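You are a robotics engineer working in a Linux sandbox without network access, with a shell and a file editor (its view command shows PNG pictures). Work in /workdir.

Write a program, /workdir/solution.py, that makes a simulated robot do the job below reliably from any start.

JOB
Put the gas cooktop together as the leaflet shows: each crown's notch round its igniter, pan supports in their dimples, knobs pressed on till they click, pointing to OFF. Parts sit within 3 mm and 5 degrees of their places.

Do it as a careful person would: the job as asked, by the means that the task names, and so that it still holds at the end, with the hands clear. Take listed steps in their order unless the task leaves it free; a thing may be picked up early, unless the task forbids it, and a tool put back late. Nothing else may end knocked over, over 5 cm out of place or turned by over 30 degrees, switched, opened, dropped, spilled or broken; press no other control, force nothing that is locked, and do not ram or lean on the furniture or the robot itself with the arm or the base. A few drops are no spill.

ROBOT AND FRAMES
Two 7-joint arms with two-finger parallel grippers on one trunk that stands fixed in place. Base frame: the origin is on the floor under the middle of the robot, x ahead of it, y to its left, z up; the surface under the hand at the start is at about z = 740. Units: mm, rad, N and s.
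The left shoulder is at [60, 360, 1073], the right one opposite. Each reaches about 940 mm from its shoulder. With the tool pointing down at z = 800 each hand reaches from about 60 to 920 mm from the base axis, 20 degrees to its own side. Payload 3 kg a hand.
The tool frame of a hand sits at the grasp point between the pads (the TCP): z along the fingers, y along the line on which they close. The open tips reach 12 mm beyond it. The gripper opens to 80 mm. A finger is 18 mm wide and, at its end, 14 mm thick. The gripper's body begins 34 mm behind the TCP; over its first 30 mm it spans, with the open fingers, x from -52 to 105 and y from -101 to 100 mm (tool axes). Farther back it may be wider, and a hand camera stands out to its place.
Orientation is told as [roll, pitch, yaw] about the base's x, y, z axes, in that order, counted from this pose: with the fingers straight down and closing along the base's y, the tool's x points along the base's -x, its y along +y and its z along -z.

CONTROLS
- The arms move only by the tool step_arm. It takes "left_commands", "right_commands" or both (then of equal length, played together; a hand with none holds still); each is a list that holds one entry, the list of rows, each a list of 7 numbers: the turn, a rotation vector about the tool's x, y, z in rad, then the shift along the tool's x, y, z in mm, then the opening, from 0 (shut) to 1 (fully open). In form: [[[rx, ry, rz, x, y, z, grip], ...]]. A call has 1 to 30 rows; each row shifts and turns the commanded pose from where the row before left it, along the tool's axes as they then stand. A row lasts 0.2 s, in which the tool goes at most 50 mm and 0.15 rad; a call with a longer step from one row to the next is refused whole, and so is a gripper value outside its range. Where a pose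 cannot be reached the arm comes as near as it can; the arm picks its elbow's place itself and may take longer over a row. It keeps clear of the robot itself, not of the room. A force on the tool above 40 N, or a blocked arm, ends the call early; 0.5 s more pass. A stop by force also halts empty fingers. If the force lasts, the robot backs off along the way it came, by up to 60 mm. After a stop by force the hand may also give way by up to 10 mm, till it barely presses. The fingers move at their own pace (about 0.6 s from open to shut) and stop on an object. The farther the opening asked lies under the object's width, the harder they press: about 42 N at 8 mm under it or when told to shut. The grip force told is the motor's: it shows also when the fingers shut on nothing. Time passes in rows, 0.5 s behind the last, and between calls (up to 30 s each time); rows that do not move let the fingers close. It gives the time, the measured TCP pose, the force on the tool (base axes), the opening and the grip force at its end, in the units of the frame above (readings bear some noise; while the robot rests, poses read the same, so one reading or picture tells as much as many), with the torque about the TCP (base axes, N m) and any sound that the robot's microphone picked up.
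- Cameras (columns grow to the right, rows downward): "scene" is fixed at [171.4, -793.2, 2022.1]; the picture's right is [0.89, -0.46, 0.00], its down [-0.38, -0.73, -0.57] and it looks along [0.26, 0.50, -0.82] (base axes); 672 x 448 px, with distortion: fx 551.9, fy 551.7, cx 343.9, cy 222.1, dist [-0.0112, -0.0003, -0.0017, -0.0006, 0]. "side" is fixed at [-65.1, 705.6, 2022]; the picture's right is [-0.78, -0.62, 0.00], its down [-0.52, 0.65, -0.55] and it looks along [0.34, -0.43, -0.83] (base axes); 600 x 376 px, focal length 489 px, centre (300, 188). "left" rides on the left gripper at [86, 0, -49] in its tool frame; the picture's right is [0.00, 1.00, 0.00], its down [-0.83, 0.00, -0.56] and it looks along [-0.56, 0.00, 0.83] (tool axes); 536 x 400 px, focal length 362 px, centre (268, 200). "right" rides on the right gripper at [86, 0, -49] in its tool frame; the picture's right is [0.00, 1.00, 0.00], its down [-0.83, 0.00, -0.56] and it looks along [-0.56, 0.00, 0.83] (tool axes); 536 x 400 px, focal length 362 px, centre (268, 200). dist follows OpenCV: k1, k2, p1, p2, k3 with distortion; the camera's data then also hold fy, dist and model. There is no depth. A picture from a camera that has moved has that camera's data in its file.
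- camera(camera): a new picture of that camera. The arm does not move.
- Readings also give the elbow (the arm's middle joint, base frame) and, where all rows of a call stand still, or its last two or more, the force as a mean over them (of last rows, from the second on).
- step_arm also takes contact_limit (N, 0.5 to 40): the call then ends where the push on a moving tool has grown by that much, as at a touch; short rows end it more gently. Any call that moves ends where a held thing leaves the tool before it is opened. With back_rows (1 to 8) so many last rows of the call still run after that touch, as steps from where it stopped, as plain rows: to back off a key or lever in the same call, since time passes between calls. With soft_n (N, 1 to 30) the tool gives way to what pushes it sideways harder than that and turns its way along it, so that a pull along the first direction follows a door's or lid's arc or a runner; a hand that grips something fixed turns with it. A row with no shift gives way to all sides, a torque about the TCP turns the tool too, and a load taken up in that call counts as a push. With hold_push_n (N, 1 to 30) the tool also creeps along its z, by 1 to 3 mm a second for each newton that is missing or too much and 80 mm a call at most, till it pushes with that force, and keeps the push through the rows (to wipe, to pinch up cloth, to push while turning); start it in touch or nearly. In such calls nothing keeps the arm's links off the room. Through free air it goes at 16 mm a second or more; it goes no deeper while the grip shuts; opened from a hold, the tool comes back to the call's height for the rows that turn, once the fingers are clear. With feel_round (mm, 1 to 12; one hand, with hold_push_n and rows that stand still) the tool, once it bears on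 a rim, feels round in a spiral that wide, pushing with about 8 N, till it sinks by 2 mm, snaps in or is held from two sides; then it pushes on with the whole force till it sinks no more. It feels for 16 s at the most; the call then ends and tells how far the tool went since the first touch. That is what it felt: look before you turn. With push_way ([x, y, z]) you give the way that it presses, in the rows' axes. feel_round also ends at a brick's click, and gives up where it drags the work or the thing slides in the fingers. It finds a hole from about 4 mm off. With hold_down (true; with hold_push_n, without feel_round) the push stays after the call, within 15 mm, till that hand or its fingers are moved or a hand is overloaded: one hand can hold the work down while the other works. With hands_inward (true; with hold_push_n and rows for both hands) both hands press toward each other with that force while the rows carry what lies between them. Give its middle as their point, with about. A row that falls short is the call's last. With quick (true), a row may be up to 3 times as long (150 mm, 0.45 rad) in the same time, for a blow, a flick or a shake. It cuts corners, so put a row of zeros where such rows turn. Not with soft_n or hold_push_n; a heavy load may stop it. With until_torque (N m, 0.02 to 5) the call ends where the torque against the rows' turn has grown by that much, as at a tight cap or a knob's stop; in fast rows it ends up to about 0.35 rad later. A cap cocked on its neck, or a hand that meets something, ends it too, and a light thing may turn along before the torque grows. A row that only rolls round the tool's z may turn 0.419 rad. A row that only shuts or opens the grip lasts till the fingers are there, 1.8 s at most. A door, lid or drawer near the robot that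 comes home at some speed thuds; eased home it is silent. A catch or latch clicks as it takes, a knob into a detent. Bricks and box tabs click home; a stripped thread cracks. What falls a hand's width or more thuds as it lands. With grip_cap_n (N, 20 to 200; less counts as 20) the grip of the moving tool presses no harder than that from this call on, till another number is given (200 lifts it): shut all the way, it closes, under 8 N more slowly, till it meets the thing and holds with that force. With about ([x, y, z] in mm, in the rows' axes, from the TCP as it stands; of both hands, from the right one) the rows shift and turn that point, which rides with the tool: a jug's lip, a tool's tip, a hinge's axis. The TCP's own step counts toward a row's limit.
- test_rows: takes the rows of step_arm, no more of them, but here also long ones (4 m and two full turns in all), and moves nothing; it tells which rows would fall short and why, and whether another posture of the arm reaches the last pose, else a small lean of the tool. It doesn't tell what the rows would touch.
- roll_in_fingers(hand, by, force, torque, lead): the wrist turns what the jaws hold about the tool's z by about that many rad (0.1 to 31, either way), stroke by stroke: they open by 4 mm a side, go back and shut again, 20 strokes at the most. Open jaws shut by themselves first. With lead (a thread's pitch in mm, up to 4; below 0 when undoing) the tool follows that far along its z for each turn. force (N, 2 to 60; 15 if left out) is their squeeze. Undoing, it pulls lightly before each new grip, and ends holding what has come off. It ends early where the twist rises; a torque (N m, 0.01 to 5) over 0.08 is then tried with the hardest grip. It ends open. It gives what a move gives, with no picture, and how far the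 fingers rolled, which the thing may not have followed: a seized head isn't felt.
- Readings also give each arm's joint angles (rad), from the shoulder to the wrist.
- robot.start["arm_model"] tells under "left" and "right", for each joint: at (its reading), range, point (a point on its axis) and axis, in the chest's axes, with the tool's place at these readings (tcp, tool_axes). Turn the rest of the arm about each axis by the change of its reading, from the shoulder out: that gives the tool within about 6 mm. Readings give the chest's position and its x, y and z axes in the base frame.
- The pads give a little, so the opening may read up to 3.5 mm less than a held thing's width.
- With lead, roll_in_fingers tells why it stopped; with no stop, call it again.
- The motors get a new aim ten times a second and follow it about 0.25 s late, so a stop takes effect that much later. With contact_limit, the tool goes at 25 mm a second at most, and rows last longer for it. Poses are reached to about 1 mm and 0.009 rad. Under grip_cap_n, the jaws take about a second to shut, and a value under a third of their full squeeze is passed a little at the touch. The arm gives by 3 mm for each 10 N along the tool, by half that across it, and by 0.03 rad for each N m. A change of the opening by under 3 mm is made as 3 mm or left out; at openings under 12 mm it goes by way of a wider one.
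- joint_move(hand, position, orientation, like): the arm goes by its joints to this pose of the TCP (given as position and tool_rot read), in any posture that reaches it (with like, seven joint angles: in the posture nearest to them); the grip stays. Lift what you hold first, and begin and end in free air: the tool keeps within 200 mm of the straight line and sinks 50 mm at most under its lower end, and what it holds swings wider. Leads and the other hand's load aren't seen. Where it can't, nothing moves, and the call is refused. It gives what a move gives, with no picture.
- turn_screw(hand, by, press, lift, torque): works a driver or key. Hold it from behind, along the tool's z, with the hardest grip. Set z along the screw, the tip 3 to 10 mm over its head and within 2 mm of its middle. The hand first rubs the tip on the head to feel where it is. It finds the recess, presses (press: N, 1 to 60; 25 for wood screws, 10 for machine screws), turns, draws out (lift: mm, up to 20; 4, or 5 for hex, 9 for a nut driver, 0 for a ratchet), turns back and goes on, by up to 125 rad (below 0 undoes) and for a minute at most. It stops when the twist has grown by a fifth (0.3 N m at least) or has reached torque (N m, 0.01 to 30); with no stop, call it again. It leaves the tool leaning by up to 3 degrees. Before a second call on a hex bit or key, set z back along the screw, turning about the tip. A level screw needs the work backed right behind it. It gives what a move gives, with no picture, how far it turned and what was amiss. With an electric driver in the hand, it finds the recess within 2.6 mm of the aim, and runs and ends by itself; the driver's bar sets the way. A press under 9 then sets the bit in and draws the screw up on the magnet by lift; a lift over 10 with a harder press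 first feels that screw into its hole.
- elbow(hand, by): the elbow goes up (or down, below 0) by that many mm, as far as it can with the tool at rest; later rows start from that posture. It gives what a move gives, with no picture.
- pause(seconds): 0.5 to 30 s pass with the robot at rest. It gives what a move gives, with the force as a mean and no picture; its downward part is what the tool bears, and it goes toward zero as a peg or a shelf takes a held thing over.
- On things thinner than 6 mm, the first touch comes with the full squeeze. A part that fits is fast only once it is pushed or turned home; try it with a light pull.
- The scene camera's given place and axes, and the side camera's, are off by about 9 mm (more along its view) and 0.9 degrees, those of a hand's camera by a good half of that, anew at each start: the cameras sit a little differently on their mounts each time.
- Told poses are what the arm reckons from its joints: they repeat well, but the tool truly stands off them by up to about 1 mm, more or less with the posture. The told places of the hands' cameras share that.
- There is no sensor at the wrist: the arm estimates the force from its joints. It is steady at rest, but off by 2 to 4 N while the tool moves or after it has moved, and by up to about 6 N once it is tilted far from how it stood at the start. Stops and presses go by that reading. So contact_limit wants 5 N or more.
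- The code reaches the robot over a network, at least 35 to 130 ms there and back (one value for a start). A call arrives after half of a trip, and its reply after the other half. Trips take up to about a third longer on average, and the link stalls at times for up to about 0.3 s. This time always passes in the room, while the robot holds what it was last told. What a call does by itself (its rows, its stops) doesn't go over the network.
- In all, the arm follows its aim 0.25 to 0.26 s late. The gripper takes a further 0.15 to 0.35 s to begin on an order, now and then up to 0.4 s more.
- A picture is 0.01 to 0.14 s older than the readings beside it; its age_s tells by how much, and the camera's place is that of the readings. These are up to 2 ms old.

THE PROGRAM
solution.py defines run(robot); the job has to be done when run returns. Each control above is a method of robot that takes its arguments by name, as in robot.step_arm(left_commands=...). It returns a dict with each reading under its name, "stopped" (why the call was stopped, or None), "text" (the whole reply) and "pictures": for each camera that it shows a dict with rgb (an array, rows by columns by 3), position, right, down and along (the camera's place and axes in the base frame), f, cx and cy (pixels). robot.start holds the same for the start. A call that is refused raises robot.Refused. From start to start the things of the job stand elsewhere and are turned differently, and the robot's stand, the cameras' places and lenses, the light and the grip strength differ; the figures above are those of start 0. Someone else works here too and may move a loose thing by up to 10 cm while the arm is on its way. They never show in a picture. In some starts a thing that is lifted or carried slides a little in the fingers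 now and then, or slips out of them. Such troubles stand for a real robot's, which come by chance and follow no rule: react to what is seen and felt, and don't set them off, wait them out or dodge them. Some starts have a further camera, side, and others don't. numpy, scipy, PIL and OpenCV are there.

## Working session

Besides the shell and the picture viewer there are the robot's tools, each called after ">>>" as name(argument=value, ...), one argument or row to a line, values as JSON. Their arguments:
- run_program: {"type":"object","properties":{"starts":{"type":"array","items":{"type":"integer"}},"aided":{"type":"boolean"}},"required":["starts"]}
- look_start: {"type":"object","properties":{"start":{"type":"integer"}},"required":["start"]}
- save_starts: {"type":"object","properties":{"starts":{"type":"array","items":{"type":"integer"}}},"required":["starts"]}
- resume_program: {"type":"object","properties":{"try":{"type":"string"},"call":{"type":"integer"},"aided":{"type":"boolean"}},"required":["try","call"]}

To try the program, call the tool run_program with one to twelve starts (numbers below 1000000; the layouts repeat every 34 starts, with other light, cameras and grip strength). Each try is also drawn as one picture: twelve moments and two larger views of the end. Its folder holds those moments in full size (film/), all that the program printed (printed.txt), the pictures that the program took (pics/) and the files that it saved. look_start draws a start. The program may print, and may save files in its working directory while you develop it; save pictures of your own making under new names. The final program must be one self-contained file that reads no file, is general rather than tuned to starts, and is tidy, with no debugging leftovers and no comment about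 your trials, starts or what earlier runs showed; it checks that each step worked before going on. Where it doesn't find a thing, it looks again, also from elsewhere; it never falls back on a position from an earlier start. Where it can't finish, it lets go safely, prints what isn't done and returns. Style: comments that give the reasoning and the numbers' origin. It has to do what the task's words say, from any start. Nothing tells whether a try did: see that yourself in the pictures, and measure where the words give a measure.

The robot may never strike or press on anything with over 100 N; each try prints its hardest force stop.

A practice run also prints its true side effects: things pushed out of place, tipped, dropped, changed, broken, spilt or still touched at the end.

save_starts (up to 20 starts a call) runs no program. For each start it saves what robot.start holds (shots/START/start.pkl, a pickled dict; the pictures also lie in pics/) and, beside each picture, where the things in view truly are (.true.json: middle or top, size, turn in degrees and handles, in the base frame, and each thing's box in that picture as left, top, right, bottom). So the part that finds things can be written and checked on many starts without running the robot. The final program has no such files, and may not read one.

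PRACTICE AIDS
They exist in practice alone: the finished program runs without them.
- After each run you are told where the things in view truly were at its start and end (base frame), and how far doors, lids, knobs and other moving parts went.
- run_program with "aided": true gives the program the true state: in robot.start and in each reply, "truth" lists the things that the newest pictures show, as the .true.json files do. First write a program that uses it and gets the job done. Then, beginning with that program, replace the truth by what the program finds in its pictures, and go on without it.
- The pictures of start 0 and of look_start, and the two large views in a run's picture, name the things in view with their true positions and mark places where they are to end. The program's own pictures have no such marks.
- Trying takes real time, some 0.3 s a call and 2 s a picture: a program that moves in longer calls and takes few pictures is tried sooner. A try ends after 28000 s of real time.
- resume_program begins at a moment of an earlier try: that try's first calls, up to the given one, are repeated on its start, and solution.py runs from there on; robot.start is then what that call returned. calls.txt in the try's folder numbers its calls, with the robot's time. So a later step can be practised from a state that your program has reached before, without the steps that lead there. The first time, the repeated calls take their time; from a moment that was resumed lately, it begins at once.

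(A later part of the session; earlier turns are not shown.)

View /workdir/v/scenes0.png

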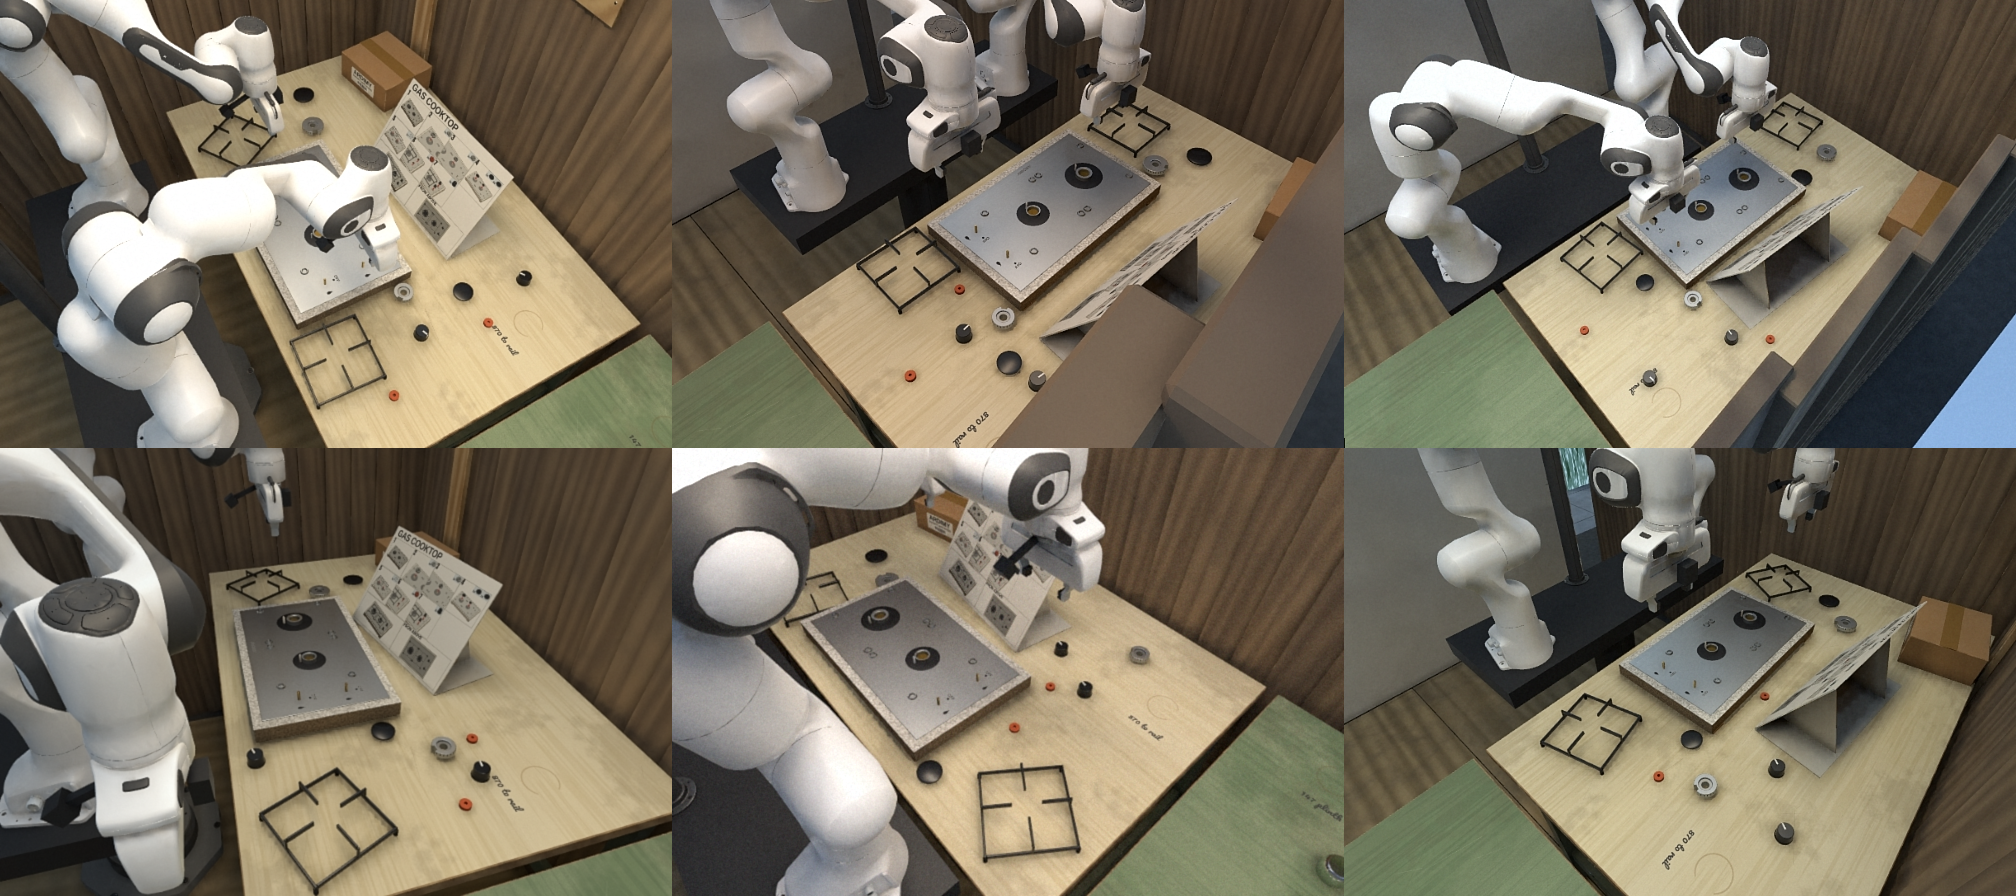

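```bash
cd /workdir; python3 - <<'E'
import pickle, json, glob, numpy as np, collections
R=collections.defaultdict(list)
for s in range(34):
    d=pickle.load(open(f'shots/{s}/start.pkl','rb'))
    seen={}
    for f in glob.glob(f'shots/{s}/pics/*.true.json'):
        for t in json.load(open(f))['things']:
            seen[(t['name'],tuple(t['centre']))]=t
    line=f"{s:2d} L{np.round(d['left_position']).astype(int)} R{np.round(d['right_position']).astype(int)} rot {d['left_tool_rot']} {d['right_tool_rot']} n={len(seen)} "
    for k,t in sorted(seen.items()):
        R[t['name']].append(t['centre']+t['size']+[t['tilt'],s])
        if t['name']=='leaflet': line+=f"leaf {t['centre']} {t['yaw']}"
    print(line, len(d['pictures']), np.round(d['chest position']))
for k,v in R.items():
    v=np.array(v); print(k,len(v),v.min(0),v.max(0))
E
```

```text
 0 L[ 477  224 1008] R[ 515 -242 1018] rot [0.0, 0.0, 0.0] [0.002, 0.0, 0.0] n=10  4 [  -0.   -0. 1073.]
 1 L[ 591  189 1008] R[ 540 -237 1094] rot [0.0, 0.002, 0.002] [0.0, 0.002, 0.002] n=11 leaf [897.0, -56.0, 873.0] -92.0 4 [  -0.   -0. 1073.]
 2 L[ 407  431 1018] R[ 479   75 1027] rot [0.0, 0.0, 0.0] [0.0, 0.0, 0.0] n=11 leaf [693.0, 321.0, 873.0] -93.0 4 [  -0.   -0. 1073.]
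 3 L[ 522  110 1056] R[ 284 -715 1014] rot [0.0, 0.0, 0.002] [0.0, 0.0, 0.0] n=10  4 [  -0.    0. 1073.]
 4 L[ 597  216 1050] R[ 522 -301 1110] rot [0.0, 0.0, 0.0] [0.002, 0.0, -0.001] n=11 leaf [745.0, 67.0, 873.0] -97.0 4 [   0.   -0. 1073.]
 5 L[ 577  230 1106] R[ 557 -255 1114] rot [0.0, 0.0, 0.0] [0.0, -0.002, 0.002] n=11 leaf [855.0, 43.0, 873.0] -96.0 4 [  -0.   -0. 1073.]
 6 L[ 534  302 1069] R[ 661 -194 1114] rot [0.0, 0.0, 0.002] [0.0, 0.0, 0.0] n=11 leaf [855.0, 149.0, 873.0] -108.0 4 [  -0.    0. 1073.]
 7 L[ 639  167 1113] R[ 478 -307 1112] rot [0.0, 0.0, 0.0] [0.0, 0.0, 0.0] n=11 leaf [838.0, 56.0, 873.0] -78.0 4 [  -0.   -0. 1073.]
 8 L[ 546  178 1048] R[ 481 -334 1009] rot [0.0, 0.0, 0.0] [0.0, 0.0, 0.0] n=11 leaf [829.0, 72.0, 873.0] -105.0 4 [  -0.    0. 1073.]
 9 L[ 613  231 1062] R[ 571 -352 1030] rot [0.0, 0.0, 0.0] [0.0, 0.0, 0.0] n=11 leaf [874.0, 4.0, 873.0] -102.0 4 [  -0.    0. 1073.]
10 L[ 551  161 1094] R[ 597 -362 1033] rot [0.0, 0.0, 0.0] [0.0, 0.0, -0.002] n=11 leaf [801.0, 33.0, 873.0] -96.0 4 [   0.   -0. 1073.]
11 L[ 610  214 1050] R[ 569 -294 1101] rot [0.0, 0.0, 0.0] [0.0, 0.0, 0.0] n=11 leaf [784.0, 39.0, 873.0] -93.0 4 [   0.   -0. 1073.]
12 L[ 479   80 1049] R[ 462 -373 1081] rot [0.0, 0.0, 0.002] [0.0, -0.002, 0.0] n=10  4 [   0.   -0. 1073.]
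13 L[ 496  302 1007] R[ 554 -175 1074] rot [-0.001, -0.002, 0.002] [0.0, 0.002, 0.001] n=11 leaf [721.0, 141.0, 873.0] -97.0 4 [   0.    0. 1073.]
14 L[ 496  184 1037] R[ 592 -206 1078] rot [0.0, 0.0, 0.0] [0.0, -0.002, 0.0] n=11 leaf [860.0, 25.0, 873.0] -92.0 4 [   0.    0. 1073.]
15 L[ 552  294 1024] R[ 563 -245 1072] rot [0.0, 0.0, 0.002] [0.0, 0.0, 0.0] n=11 leaf [768.0, 176.0, 873.0] -77.0 4 [   0.   -0. 1073.]
16 L[ 480   69 1027] R[ 485 -383 1089] rot [0.0, 0.0, 0.0] [0.0, 0.0, 0.0] n=11 leaf [828.0, -51.0, 873.0] -90.0 4 [   0.    0. 1073.]
17 L[ 554  267 1063] R[ 614 -214 1101] rot [0.0, 0.0, 0.0] [0.0, 0.0, 0.0] n=11 leaf [769.0, 133.0, 873.0] -108.0 4 [  -0.   -0. 1073.]
18 L[ 497  138 1047] R[ 593 -331 1088] rot [0.0, 0.0, 0.002] [0.0, 0.0, 0.0] n=11 leaf [854.0, -34.0, 873.0] -94.0 4 [   0.   -0. 1073.]
19 L[ 523  120 1053] R[ 426 -372 1059] rot [0.0, -0.002, 0.002] [0.0, 0.0, 0.0] n=11 leaf [856.0, -1.0, 873.0] -96.0 4 [   0.   -0. 1073.]
20 L[ 404  517 1055] R[ 616   30 1069] rot [0.0, 0.0, 0.0] [0.0, 0.0, 0.0] n=11 leaf [773.0, 309.0, 873.0] -87.0 4 [   0.   -0. 1073.]
21 L[ 539  290 1006] R[ 598 -230 1103] rot [0.0, 0.004, 0.002] [0.0, 0.0, 0.0] n=11 leaf [824.0, 99.0, 873.0] -92.0 4 [  -0.   -0. 1073.]
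22 L[ 536  113 1044] R[ 462 -366 1045] rot [0.0, 0.0, 0.004] [0.0, -0.002, 0.0] n=11 leaf [863.0, -24.0, 873.0] -97.0 4 [   0.    0. 1073.]
23 L[ 577  118 1053] R[ 525 -271 1040] rot [0.0, 0.0, 0.0] [0.0, 0.0, 0.0] n=11 leaf [758.0, -16.0, 873.0] -102.0 4 [  -0.   -0. 1073.]
24 L[ 534  211 1069] R[ 560 -316 1043] rot [0.002, 0.002, -0.002] [0.0, 0.0, 0.0] n=10  4 [   0.   -0. 1073.]
25 L[ 558  274 1114] R[ 628 -301 1073] rot [0.0, 0.0, 0.0] [0.0, 0.0, 0.0] n=11 leaf [797.0, 142.0, 873.0] -91.0 4 [  -0.    0. 1073.]
26 L[ 596  276 1043] R[ 495 -162 1090] rot [0.0, 0.0, 0.0] [0.0, 0.0, 0.002] n=11 leaf [826.0, 165.0, 873.0] -92.0 4 [   0.    0. 1073.]
27 L[ 519  142 1058] R[ 508 -293 1077] rot [0.0, 0.0, 0.002] [0.0, 0.0, 0.0] n=11 leaf [809.0, 22.0, 873.0] -93.0 4 [   0.    0. 1073.]
28 L[ 550  300 1079] R[ 602 -255 1036] rot [0.0, 0.0, 0.002] [0.0, 0.0, 0.0] n=11 leaf [725.0, 103.0, 873.0] -90.0 4 [   0.   -0. 1073.]
29 L[ 589  208 1099] R[ 529 -242 1092] rot [0.0, 0.0, 0.0] [0.0, 0.002, 0.0] n=11 leaf [931.0, 140.0, 873.0] -75.0 4 [  -0.   -0. 1073.]
30 L[ 509  225 1117] R[ 525 -236 1070] rot [0.0, -0.002, 0.002] [0.0, 0.0, 0.0] n=11 leaf [739.0, 49.0, 873.0] -94.0 4 [   0.   -0. 1073.]
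31 L[ 572  180 1111] R[ 592 -334 1109] rot [0.0, 0.0, 0.0] [0.0, 0.0, 0.0] n=11 leaf [783.0, 105.0, 873.0] -78.0 4 [  -0.    0. 1073.]
32 L[ 464  291 1098] R[ 574 -246 1092] rot [0.0, 0.0, 0.002] [0.0, -0.002, 0.0] n=10  4 [   0.    0. 1073.]
33 L[ 640  271 1112] R[ 472 -241 1066] rot [0.0, 0.0, 0.002] [0.0, 0.0, 0.0] n=11 leaf [694.0, -29.0, 873.0] -94.0 4 [  -0.    0. 1073.]
cooktop knob 68 [ 359. -561.  753.   38.   38.   26.    0.    0.] [938.  48. 753.  38.  38.  26.   0.  33.]
large burner cap 34 [484. 237. 746.  72.  72.  12.   0.   0.] [890. 642. 746.  72.  72.  12.   0.  33.]
large burner crown 34 [367. 229. 751.  69.  69.  22.   0.   0.] [821. 793. 751.  69.  69.  22.   0.  33.]
pan support 68 [ 301. -582.  762.  181.  181.   44.    0.    0.] [527. 809. 762. 181. 181.  44.   0.  33.]
small burner cap 34 [ 248. -579.  746.   54.   54.   12.    0.    0.] [875.  26. 746.  54.  54.  12.   0.  33.]
small burner crown 34 [ 336. -546.  751.   51.   51.   22.    0.    0.] [898.  46. 751.  51.  51.  22.   0.  33.]
spindle seal 68 [ 459. -637.  744.   23.   24.    9.    0.    0.] [930. 124. 744.  23.  24.   9.   0.  33.]
leaflet 29 [693. -56. 873. 420. 193. 265.   0.   1.] [931. 321. 873. 420. 193. 265.   0.  33.]
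```

View /workdir/v/scenes12.png

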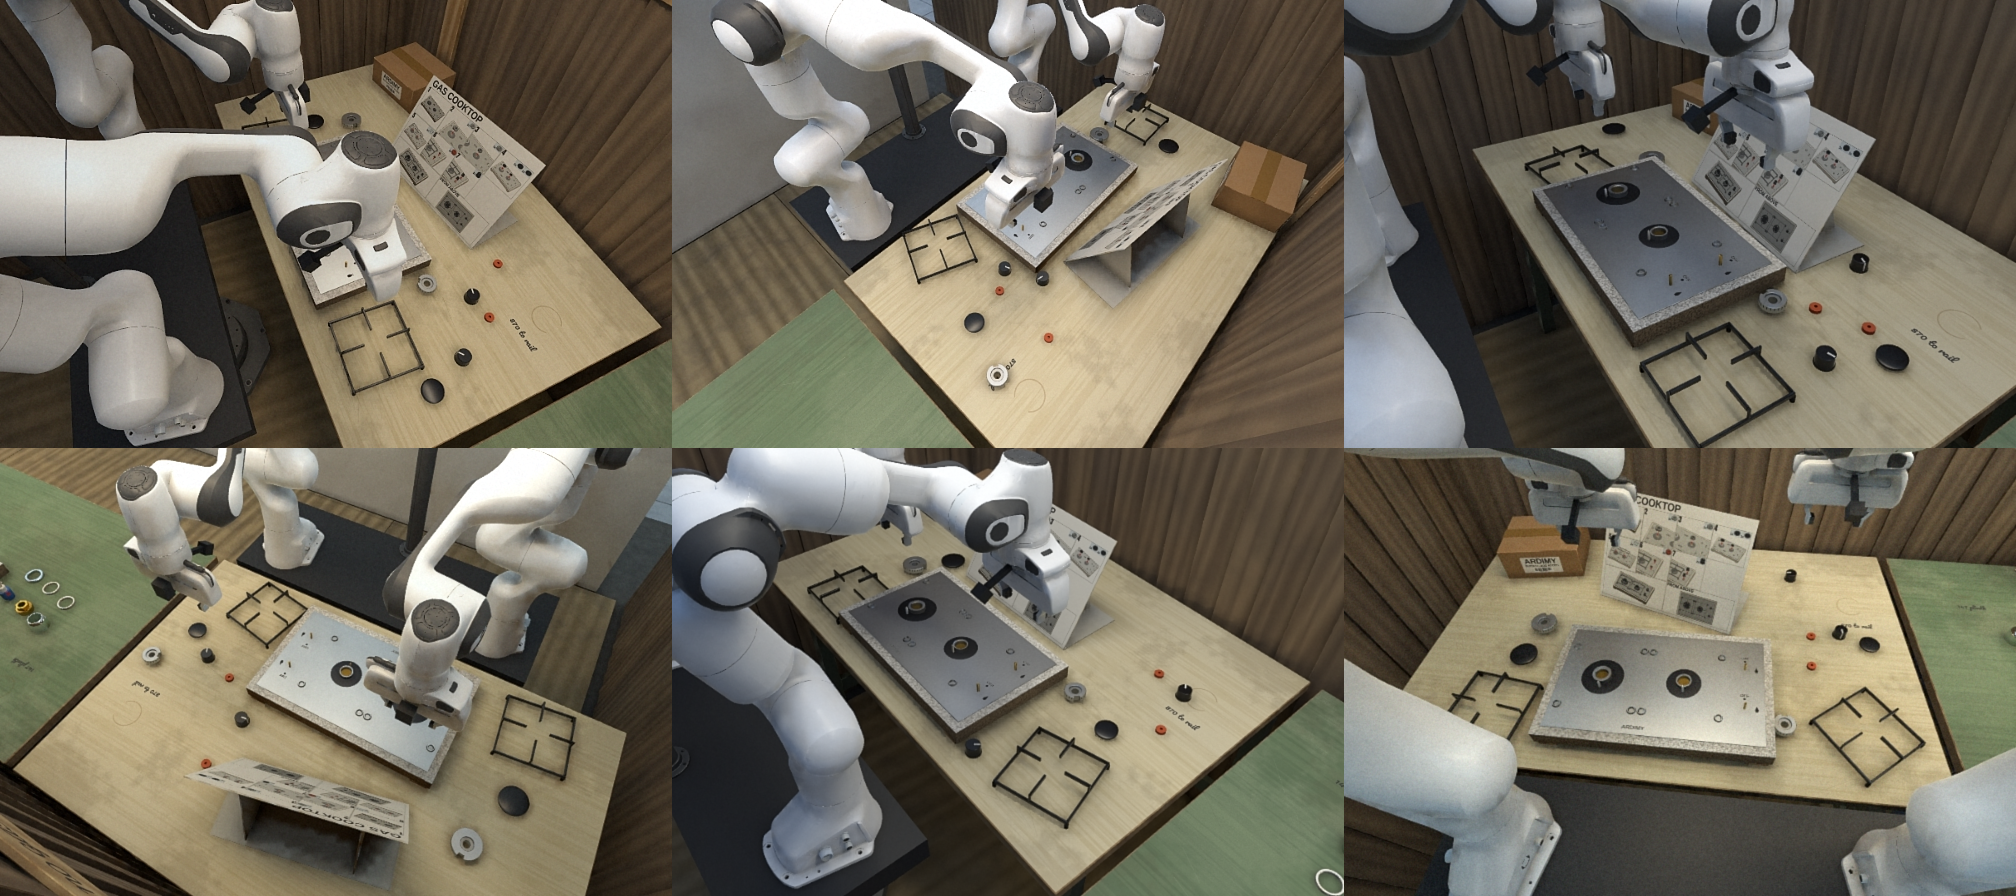

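```bash
cd /workdir; cat > dev/base.py <<'E'
import numpy as np, cv2, pickle
from scipy.spatial.transform import Rotation as Rot
R0=np.diag([-1.,1,-1])
def rpy(r): return Rot.from_euler('xyz',r).as_matrix()@R0
class Arm:
    def __init__(s,robot,hand):
        s.r=robot; s.h=hand; s.grip=1.0; s.read(robot.start); s.grip=min(1,robot.start[hand+'_gripper_width']/79.9)
    def read(s,o):
        s.o=o; s.p=np.array(o[s.h+'_position'],float); s.R=rpy(o[s.h+'_tool_rot'])
        s.f=np.array(o[s.h+'_force']); s.w=o[s.h+'_gripper_width']
    def rows(s,p,R,step=45,astep=0.14,grip=None):
        if grip is not None: s.grip=grip
        rv=Rot.from_matrix(s.R.T@R).as_rotvec(); d=np.array(p,float)-s.p
        n=max(1,int(np.ceil(max(np.linalg.norm(d)/step,np.linalg.norm(rv)/astep))))
        out=[];Rc=s.R
        for i in range(n):
            out.append([*(rv/n),*(Rc.T@d/n),s.grip]); Rc=Rc@Rot.from_rotvec(rv/n).as_matrix()
        return [[float(v) for v in r] for r in out]
    def go(s,p,R=None,step=45,astep=0.14,grip=None,**k):
        if R is None: R=s.R
        rows=s.rows(p,R,step,astep,grip)
        for i in range(0,len(rows),30):
            o=s.r.step_arm(**{s.h+'_commands':[rows[i:i+30]]},**k); s.read(o)
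            if o['stopped']: break
        print(s.h,'go',np.round(p,1),'->',s.p,o[s.h+'_tool_rot'],'f',s.f,'w',s.w,'stop',o['stopped'],list(o['pictures']))
        return o
    def look(s,name=None):
        o=s.r.camera(camera=s.h); pic=o['pictures'][s.h]
        if name: pickle.dump(dict(pic=pic,p=s.p,R=s.R,truth=o.get('truth')),open(name+'.pkl','wb'))
        return pic
CAM=np.array([86.,0,-49]); TILT=np.arctan2(0.5631,0.8265)
def cam_pose(campos,yaw,pitch_from_down):
    "tool pose with the camera at campos, looking pitch_from_down off the vertical toward yaw"
    R=rpy([0,-(pitch_from_down-TILT),yaw]); return np.array(campos,float)-R@CAM,R
E
cat dev/base.py > solution.py; cat >> solution.py <<'E'
def run(robot):
    print(robot.start.get('truth'))
    L=Arm(robot,'left'); Rr=Arm(robot,'right')
    L.go([450,420,1050]); 
    for y,z in [(30,1010),(-140,1010),(30,900),(-140,900)]:
        p,R=cam_pose([620+(z-900)*0.5,y,z+90],0,np.radians(55))
        o=Rr.go(p,R); Rr.look()
    print(o['text']); print(o.keys()); print(o.get('truth'))
    p,R=cam_pose([570,-50,1120],0,np.radians(0)); Rr.go(p,R); Rr.look('top1')
    p,R=cam_pose([570,-150,1000],0,np.radians(0)); Rr.go(p,R); Rr.look('top2')
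    Rr.go([707,-287,850],rpy([0,0,0])); Rr.look('crown')
    Rr.go([707,-287,800],rpy([0,0,0])); Rr.look('crown2')
    Rr.go([673,-375,800],rpy([0,0,0])); Rr.look('knob')
    Rr.go([573,-330,830],rpy([0,0,0])); Rr.look('seal')
    Rr.go([480,-349,900],rpy([0,0,0])); Rr.look('support')
E
```

```text
(no output)
```

>>> run_program(
  starts=[1],
  aided=true,
)

```text
start 1: the program ran to its end; ended at 19 s after 23 calls; force stops 0; side effects: none; picture: runs/003_start1/film.png
truly, at the start (base frame, mm): large burner crown middle [647.0, 366.0, 751.0], turned 107.0 degrees; large burner cap middle [712.0, 493.0, 746.0], turned 80.0 degrees; pan support middle [490.0, 450.0, 762.0], turned -88.0 degrees; spindle seal middle [667.0, -519.0, 744.0], turned 164.0 degrees; small burner crown middle [707.0, -287.0, 751.0], turned -140.0 degrees; small burner cap middle [792.0, -351.0, 746.0], turned 173.0 degrees; pan support middle [442.0, -349.0, 762.0], turned 178.0 degrees; spindle seal middle [573.0, -300.0, 744.0], turned 50.0 degrees; cooktop knob middle [865.0, -341.0, 753.0], turned -7.0 degrees; cooktop knob middle [673.0, -375.0, 753.0], turned 4.0 degrees; leaflet middle [897.0, -56.0, 873.0], turned -92.0 degrees
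truly, at the end (base frame, mm): large burner crown middle [647.0, 366.0, 751.0], turned 107.0 degrees; large burner cap middle [712.0, 493.0, 746.0], turned 80.0 degrees; pan support middle [490.0, 450.0, 762.0], turned -88.0 degrees; spindle seal middle [667.0, -519.0, 744.0], turned 164.0 degrees; small burner crown middle [707.0, -287.0, 751.0], turned -140.0 degrees; small burner cap middle [792.0, -351.0, 746.0], turned 173.0 degrees; pan support middle [442.0, -349.0, 762.0], turned 178.0 degrees; spindle seal middle [573.0, -300.0, 744.0], turned 50.0 degrees; cooktop knob middle [865.0, -341.0, 753.0], turned -7.0 degrees; cooktop knob middle [673.0, -375.0, 753.0], turned 4.0 degrees
ight_elbow', "right joints allow a turn about the tool's z of", 'chest position', 'chest axes', 'truth', 'pictures'])
[{'name': 'large burner crown', 'centre': [647.0, 366.0, 751.0], 'size': [69.0, 69.0, 22.0], 'yaw': 107.0, 'tilt': 0, 'foot_top_z': [740.0, 762.0]}, {'name': 'large burner cap', 'centre': [712.0, 493.0, 746.0], 'size': [72.0, 72.0, 12.0], 'yaw': 80.0, 'tilt': 0, 'foot_top_z': [740.0, 752.0]}, {'name': 'pan support', 'centre': [490.0, 450.0, 762.0], 'size': [181.0, 181.0, 44.0], 'yaw': -88.0, 'tilt': 0, 'foot_top_z': [740.0, 784.0]}, {'name': 'spindle seal', 'centre': [667.0, -519.0, 744.0], 'size': [23.0, 24.0, 9.0], 'yaw': 164.0, 'tilt': 0, 'foot_top_z': [740.0, 749.0]}, {'name': 'small burner crown', 'centre': [707.0, -287.0, 751.0], 'size': [51.0, 51.0, 22.0], 'yaw': -140.0, 'tilt': 0, 'foot_top_z': [740.0, 762.0]}, {'name': 'small burner cap', 'centre': [792.0, -351.0, 746.0], 'size': [54.0, 54.0, 12.0], 'yaw': 173.0, 'tilt': 0, 'foot_top_z': [740.0, 752.0]}, {'name': 'pan support', 'centre': [442.0, -349.0, 762.0], 'size': [181.0, 181.0, 44.0], 'yaw': 178.0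, 'tilt': 0, 'foot_top_z': [740.0, 784.0]}, {'name': 'spindle seal', 'centre': [573.0, -300.0, 744.0], 'size': [23.0, 24.0, 9.0], 'yaw': 50.0, 'tilt': 0, 'foot_top_z': [740.0, 749.0]}, {'name': 'cooktop knob', 'centre': [865.0, -341.0, 753.0], 'size': [38.0, 38.0, 26.0], 'yaw': -7.0, 'tilt': 0, 'foot_top_z': [740.0, 766.0]}, {'name': 'cooktop knob', 'centre': [673.0, -375.0, 753.0], 'size': [38.0, 38.0, 26.0], 'yaw': 4.0, 'tilt': 0, 'foot_top_z': [740.0, 766.0]}, {'name': 'leaflet', 'centre': [897.0, -56.0, 873.0], 'size': [420.0, 193.0, 265.0], 'yaw': -92.0, 'tilt': 0, 'foot_top_z': [740.0, 1005.0]}]
right go [ 613.5  -50.  1031.1] -> [ 613.7  -49.7 1031.7] [0.001, 0.6, 0.005] f [ 1.4 -1.   1.7] w 80.0 stop None []
right go [ 613.5 -150.   911.1] -> [ 612.9 -150.3  911.3] [-0.002, 0.601, -0.005] f [-0.5  0.4  0.3] w 80.0 stop None []
right go [ 707 -287  850] -> [ 707.1 -286.5  849.4] [0.004, 0.007, 0.0] f [0.2 0.7 0.9] w 80.0 stop None []
right go [ 707 -287  800] -> [ 707.6 -287.2  800.2] [-0.005, -0.004, 0.0] f [ 1.  -0.5  0.4] w 80.0 stop None []
right go [ 673 -375  800] -> [ 673.6 -375.3  799.6] [0.004, -0.009, 0.002] f [2.2 1.5 1.9] w 80.0 stop None []
right go [ 573 -330  830] -> [ 572.6 -330.4  830.6] [-0.006, -0.002, 0.0] f [ 1.8 -0.3  0.1] w 80.0 stop None []
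right go [ 480 -349  900] -> [ 480.5 -349.3  899.7] [0.004, 0.004, -0.002] f [ 2.6 -0.4  1.1] w 80.0 stop None []
```

```bash
cd /workdir; ls -R runs/003_start1; cat runs/003_start1/printed.txt | cut -c1-400 | head -50; cat runs/003_start1/calls.txt | cut -c1-200| head
```

```text
runs/003_start1:
calls.txt
crown.pkl
crown2.pkl
film
film.png
knob.pkl
pics
printed.txt
seal.pkl
solution.py
support.pkl
top1.pkl
top2.pkl

runs/003_start1/film:
00_0s.png
01_0s.png
02_6s.png
03_6s.png
04_6s.png
05_11s.png
06_11s.png
07_16s.png
08_16s.png
09_16s.png
10_19s.png
11_19s.png

runs/003_start1/pics:
000_left.json
000_left.png
000_right.json
000_right.png
000_scene.json
000_scene.png
000_side.json
000_side.png
003_right.json
003_right.png
006_right.json
006_right.png
008_right.json
008_right.png
010_right.json
010_right.png
013_right.json
013_right.png
015_right.json
015_right.png
017_right.json
017_right.png
019_right.json
019_right.png
022_right.json
022_right.png
024_right.json
024_right.png
026_right.json
026_right.png
[{'name': 'large burner crown', 'centre': [647.0, 366.0, 751.0], 'size': [69.0, 69.0, 22.0], 'yaw': 107.0, 'tilt': 0, 'foot_top_z': [740.0, 762.0]}, {'name': 'large burner cap', 'centre': [712.0, 493.0, 746.0], 'size': [72.0, 72.0, 12.0], 'yaw': 80.0, 'tilt': 0, 'foot_top_z': [740.0, 752.0]}, {'name': 'pan support', 'centre': [490.0, 450.0, 762.0], 'size': [181.0, 181.0, 44.0], 'yaw': -88.0, 'tilt
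left go [ 450  420 1050] -> [ 450.   420.1 1050.1] [-0.004, -0.002, 0.0] f [ 0.6 -0.3 -2. ] w 80.0 stop None []
right go [ 772.8   30.  1084.6] -> [ 772.8   30.4 1085.8] [0.0, -0.359, -0.003] f [ 1.9 -1.6  1.1] w 80.0 stop None []
right go [ 772.8 -140.  1084.6] -> [ 773.1 -139.6 1083.6] [0.004, -0.366, 0.002] f [1.4 0.2 0.9] w 80.0 stop None []
right go [717.8  30.  974.6] -> [718.4  29.  974.5] [-0.005, -0.365, -0.002] f [ 1.3 -0.9  0.9] w 80.0 stop None []
right go [ 717.8 -140.   974.6] -> [ 717.7 -140.1  973.7] [0.002, -0.363, 0.002] f [ 0.7  0.3 -0.6] w 80.0 stop None []
time: 8.9
left_position: [450.3, 420.2, 1049.9]
left_tool_rot: [0.0, 0.002, 0.002]
left_force: [-1.2, -0.3, -2.6]
left_wrist_torque: [-0.13, -0.2, 0.15]
left_gripper_width: 80.0
left_finger_force: 0.0
left_joint angles: [-0.012, -0.447, -0.136, 2.581, -0.068, 1.007, -0.096]
left_elbow: [-3.0, 370.0, 1393.0]
right_position: [717.7, -140.1, 973.7]
right_tool_rot: [0.002, -0.363, 0.002]
right_force: [0.7, 0.3, -0.6]
right_wrist_torque: [-0.04, 0.07, 0.04]
right_gripper_width: 80.0
right_finger_force: 0.1
right_joint angles: [0.229, 0.405, 0.11, 1.887, -0.311, 0.525, 0.562]
right_elbow: [252.0, -305.9, 1331.1]
right joints allow a turn about the tool's z of: [2.269, -4.538]
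chest position: [-0.0, -0.0, 1073.1]
chest axes: [[1.0, -0.0001, 0.0], [0.0001, 1.0, 0.0], [0.0, 0.0, 1.0]]
dict_keys(['stopped', 'text', 'time', 'left_position', 'left_tool_rot', 'left_force', 'left_wrist_torque', 'left_gripper_width', 'left_finger_force', 'left_joint angles', 'left_elbow', 'right_position', 'right_tool_rot', 'right_force', 'right_wrist_torque', 'right_gripper_width', 'right_finger_force', 'right_joint angles', 'right_elbow', "right joints allow a turn about the tool's z of", 'chest po
[{'name': 'large burner crown', 'centre': [647.0, 366.0, 751.0], 'size': [69.0, 69.0, 22.0], 'yaw': 107.0, 'tilt': 0, 'foot_top_z': [740.0, 762.0]}, {'name': 'large burner cap', 'centre': [712.0, 493.0, 746.0], 'size': [72.0, 72.0, 12.0], 'yaw': 80.0, 'tilt': 0, 'foot_top_z': [740.0, 752.0]}, {'name': 'pan support', 'centre': [490.0, 450.0, 762.0], 'size': [181.0, 181.0, 44.0], 'yaw': -88.0, 'tilt
right go [ 613.5  -50.  1031.1] -> [ 613.7  -49.7 1031.7] [0.001, 0.6, 0.005] f [ 1.4 -1.   1.7] w 80.0 stop None []
right go [ 613.5 -150.   911.1] -> [ 612.9 -150.3  911.3] [-0.002, 0.601, -0.005] f [-0.5  0.4  0.3] w 80.0 stop None []
right go [ 707 -287  850] -> [ 707.1 -286.5  849.4] [0.004, 0.007, 0.0] f [0.2 0.7 0.9] w 80.0 stop None []
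right go [ 707 -287  800] -> [ 707.6 -287.2  800.2] [-0.005, -0.004, 0.0] f [ 1.  -0.5  0.4] w 80.0 stop None []
right go [ 673 -375  800] -> [ 673.6 -375.3  799.6] [0.004, -0.009, 0.002] f [2.2 1.5 1.9] w 80.0 stop None []
right go [ 573 -330  830] -> [ 572.6 -330.4  830.6] [-0.006, -0.002, 0.0] f [ 1.8 -0.3  0.1] w 80.0 stop None []
right go [ 480 -349  900] -> [ 480.5 -349.3  899.7] [0.004, 0.004, -0.002] f [ 2.6 -0.4  1.1] w 80.0 stop None []
1 2.0 s step_arm
2 4.1 s step_arm
3 4.2 s camera
4 5.5 s step_arm
5 5.6 s camera
6 7.1 s step_arm
7 7.2 s camera
8 8.9 s step_arm
9 8.9 s camera
10 11.1 s step_arm
```

```bash
cd /workdir; cat > dev/mont.py <<'E'
import sys
from PIL import Image
def mont(files,out,cols=2,scale=1.0,rot=False):
    ims=[Image.open(f).convert('RGB') if isinstance(f,str) else Image.fromarray(f) for f in files]
    if rot: ims=[i.rotate(180) for i in ims]
    ims=[i.resize((int(i.width*scale),int(i.height*scale)),Image.LANCZOS) for i in ims]
    w=max(i.width for i in ims);h=max(i.height for i in ims)
    W=Image.new('RGB',(w*cols,h*((len(ims)+cols-1)//cols)))
    for k,i in enumerate(ims): W.paste(i,(w*(k%cols),h*(k//cols)))
    W.save(out)
if __name__=='__main__':
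    mont(sys.argv[5:],sys.argv[1],int(sys.argv[2]),float(sys.argv[3]),sys.argv[4]=='1')
E
P=runs/003_start1/pics; python3 dev/mont.py v/a.png 2 1.8 1 $P/003_right.png $P/006_right.png $P/008_right.png $P/010_right.png;  python3 dev/mont.py v/b.png 3 1.25 1 $P/013_right.png $P/015_right.png $P/019_right.png $P/022_right.png $P/024_right.png $P/026_right.png
```

```text
(no output)
```

View /workdir/v/a.png

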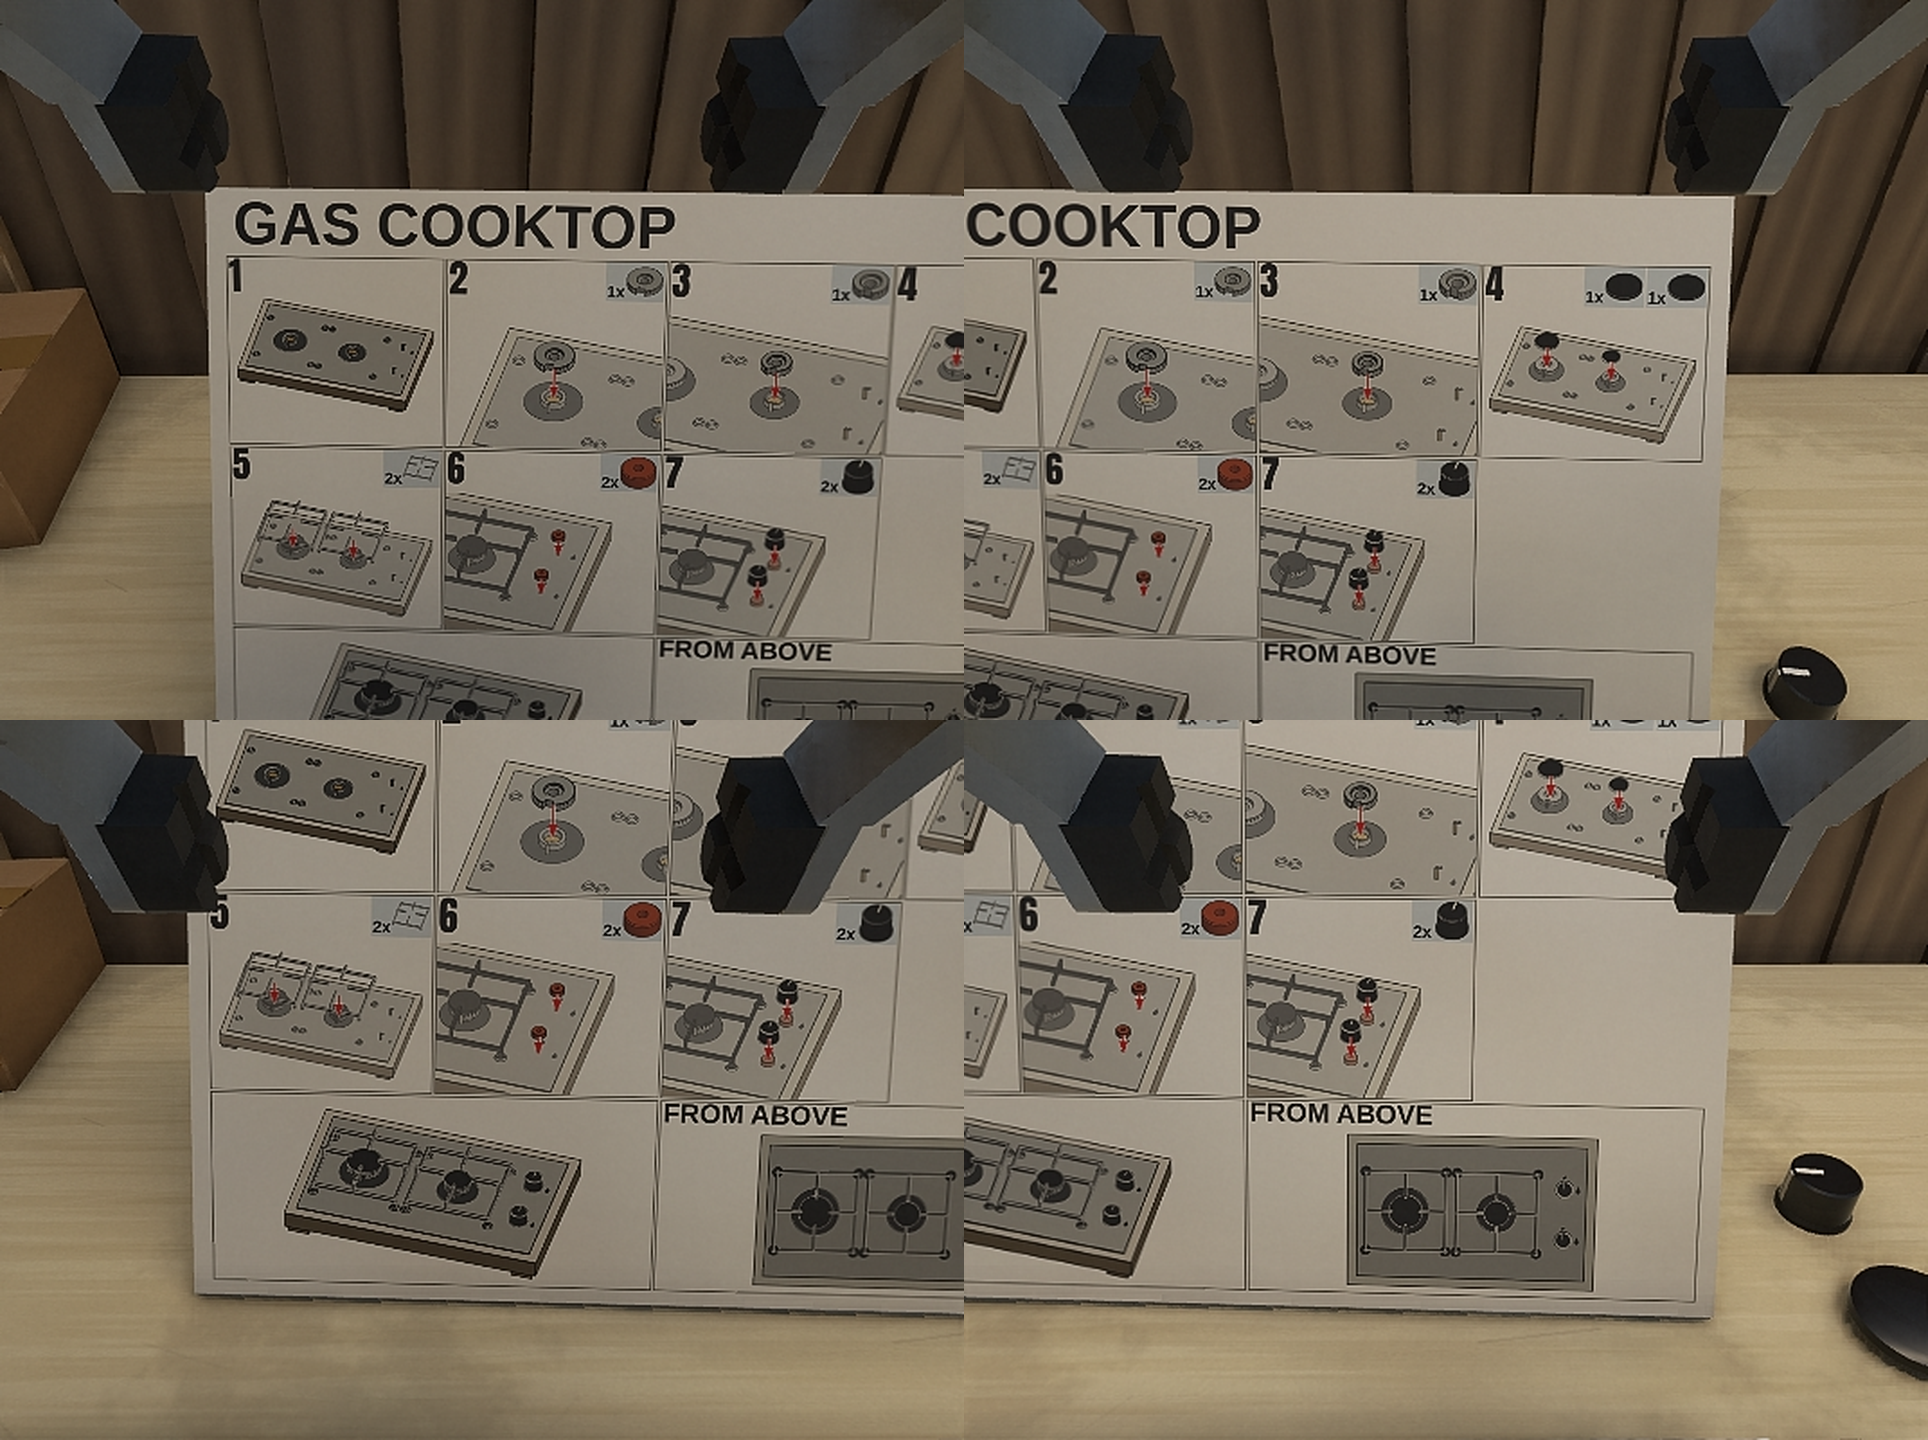

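View /workdir/v/b.png

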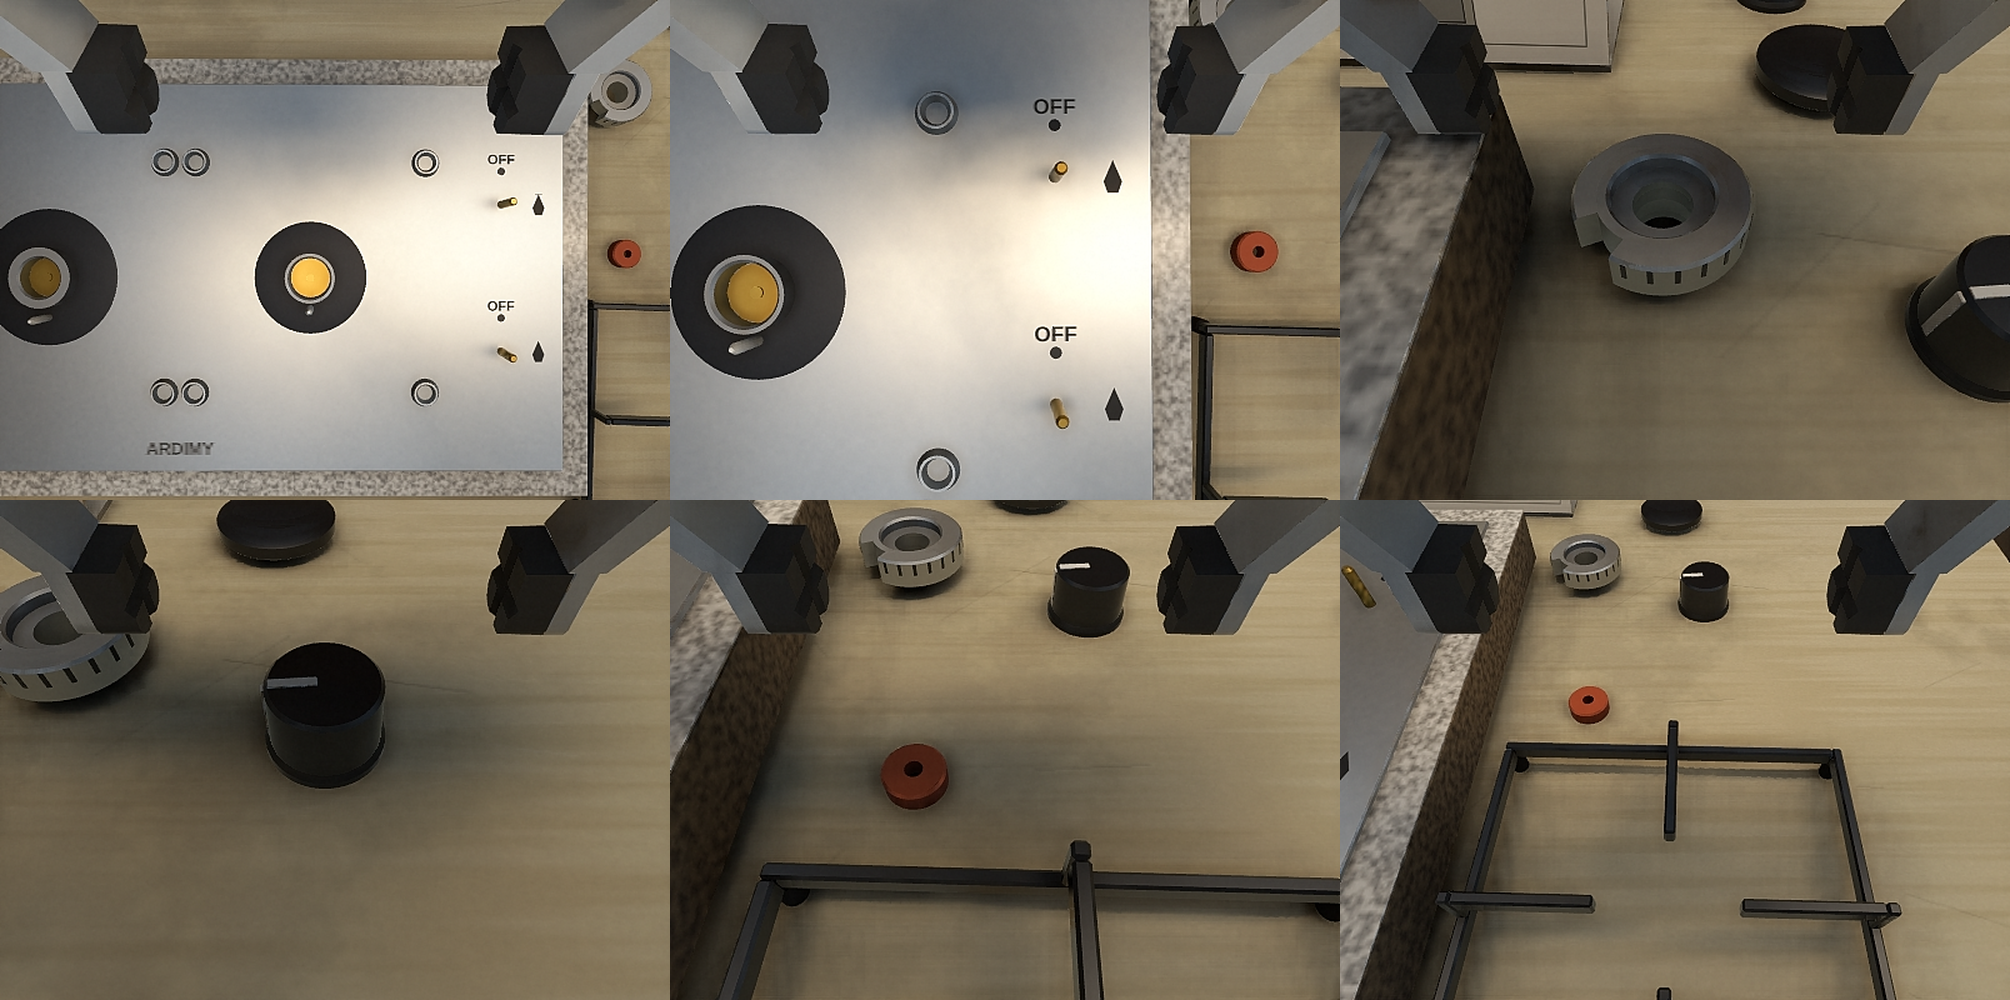

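>>> look_start(
  start=1,
)

```text
time: 0.0
left_position: [590.6, 189.4, 1007.9]
left_tool_rot: [0.0, 0.002, 0.002]
left_force: [0.0, 0.0, 0.0]
left_wrist_torque: [0.0, 0.0, 0.0]
left_gripper_width: 80.0
left_finger_force: 0.0
left_joint angles: [0.202, 0.098, 0.11, 2.117, -0.012, 0.929, 0.321]
left_elbow: [167.8, 328.1, 1378.9]
right_position: [539.8, -237.3, 1094.0]
right_tool_rot: [0.0, 0.002, 0.002]
right_force: [0.0, 0.0, 0.0]
right_wrist_torque: [0.0, 0.0, 0.0]
right_gripper_width: 80.0
right_finger_force: 0.1
right_joint angles: [0.154, -0.173, 0.093, 2.204, 0.017, 1.11, 0.236]
right_elbow: [85.1, -347.9, 1398.1]
chest position: [-0.0, -0.0, 1073.1]
chest axes: [[1.0, 0.0, 0.0], [0.0, 1.0, 0.0], [0.0, 0.0, 1.0]]
pictures: runs/004_start1/pics/000_scene.png, runs/004_start1/pics/000_right.png, runs/004_start1/pics/000_left.png, runs/004_start1/pics/000_side.png
```

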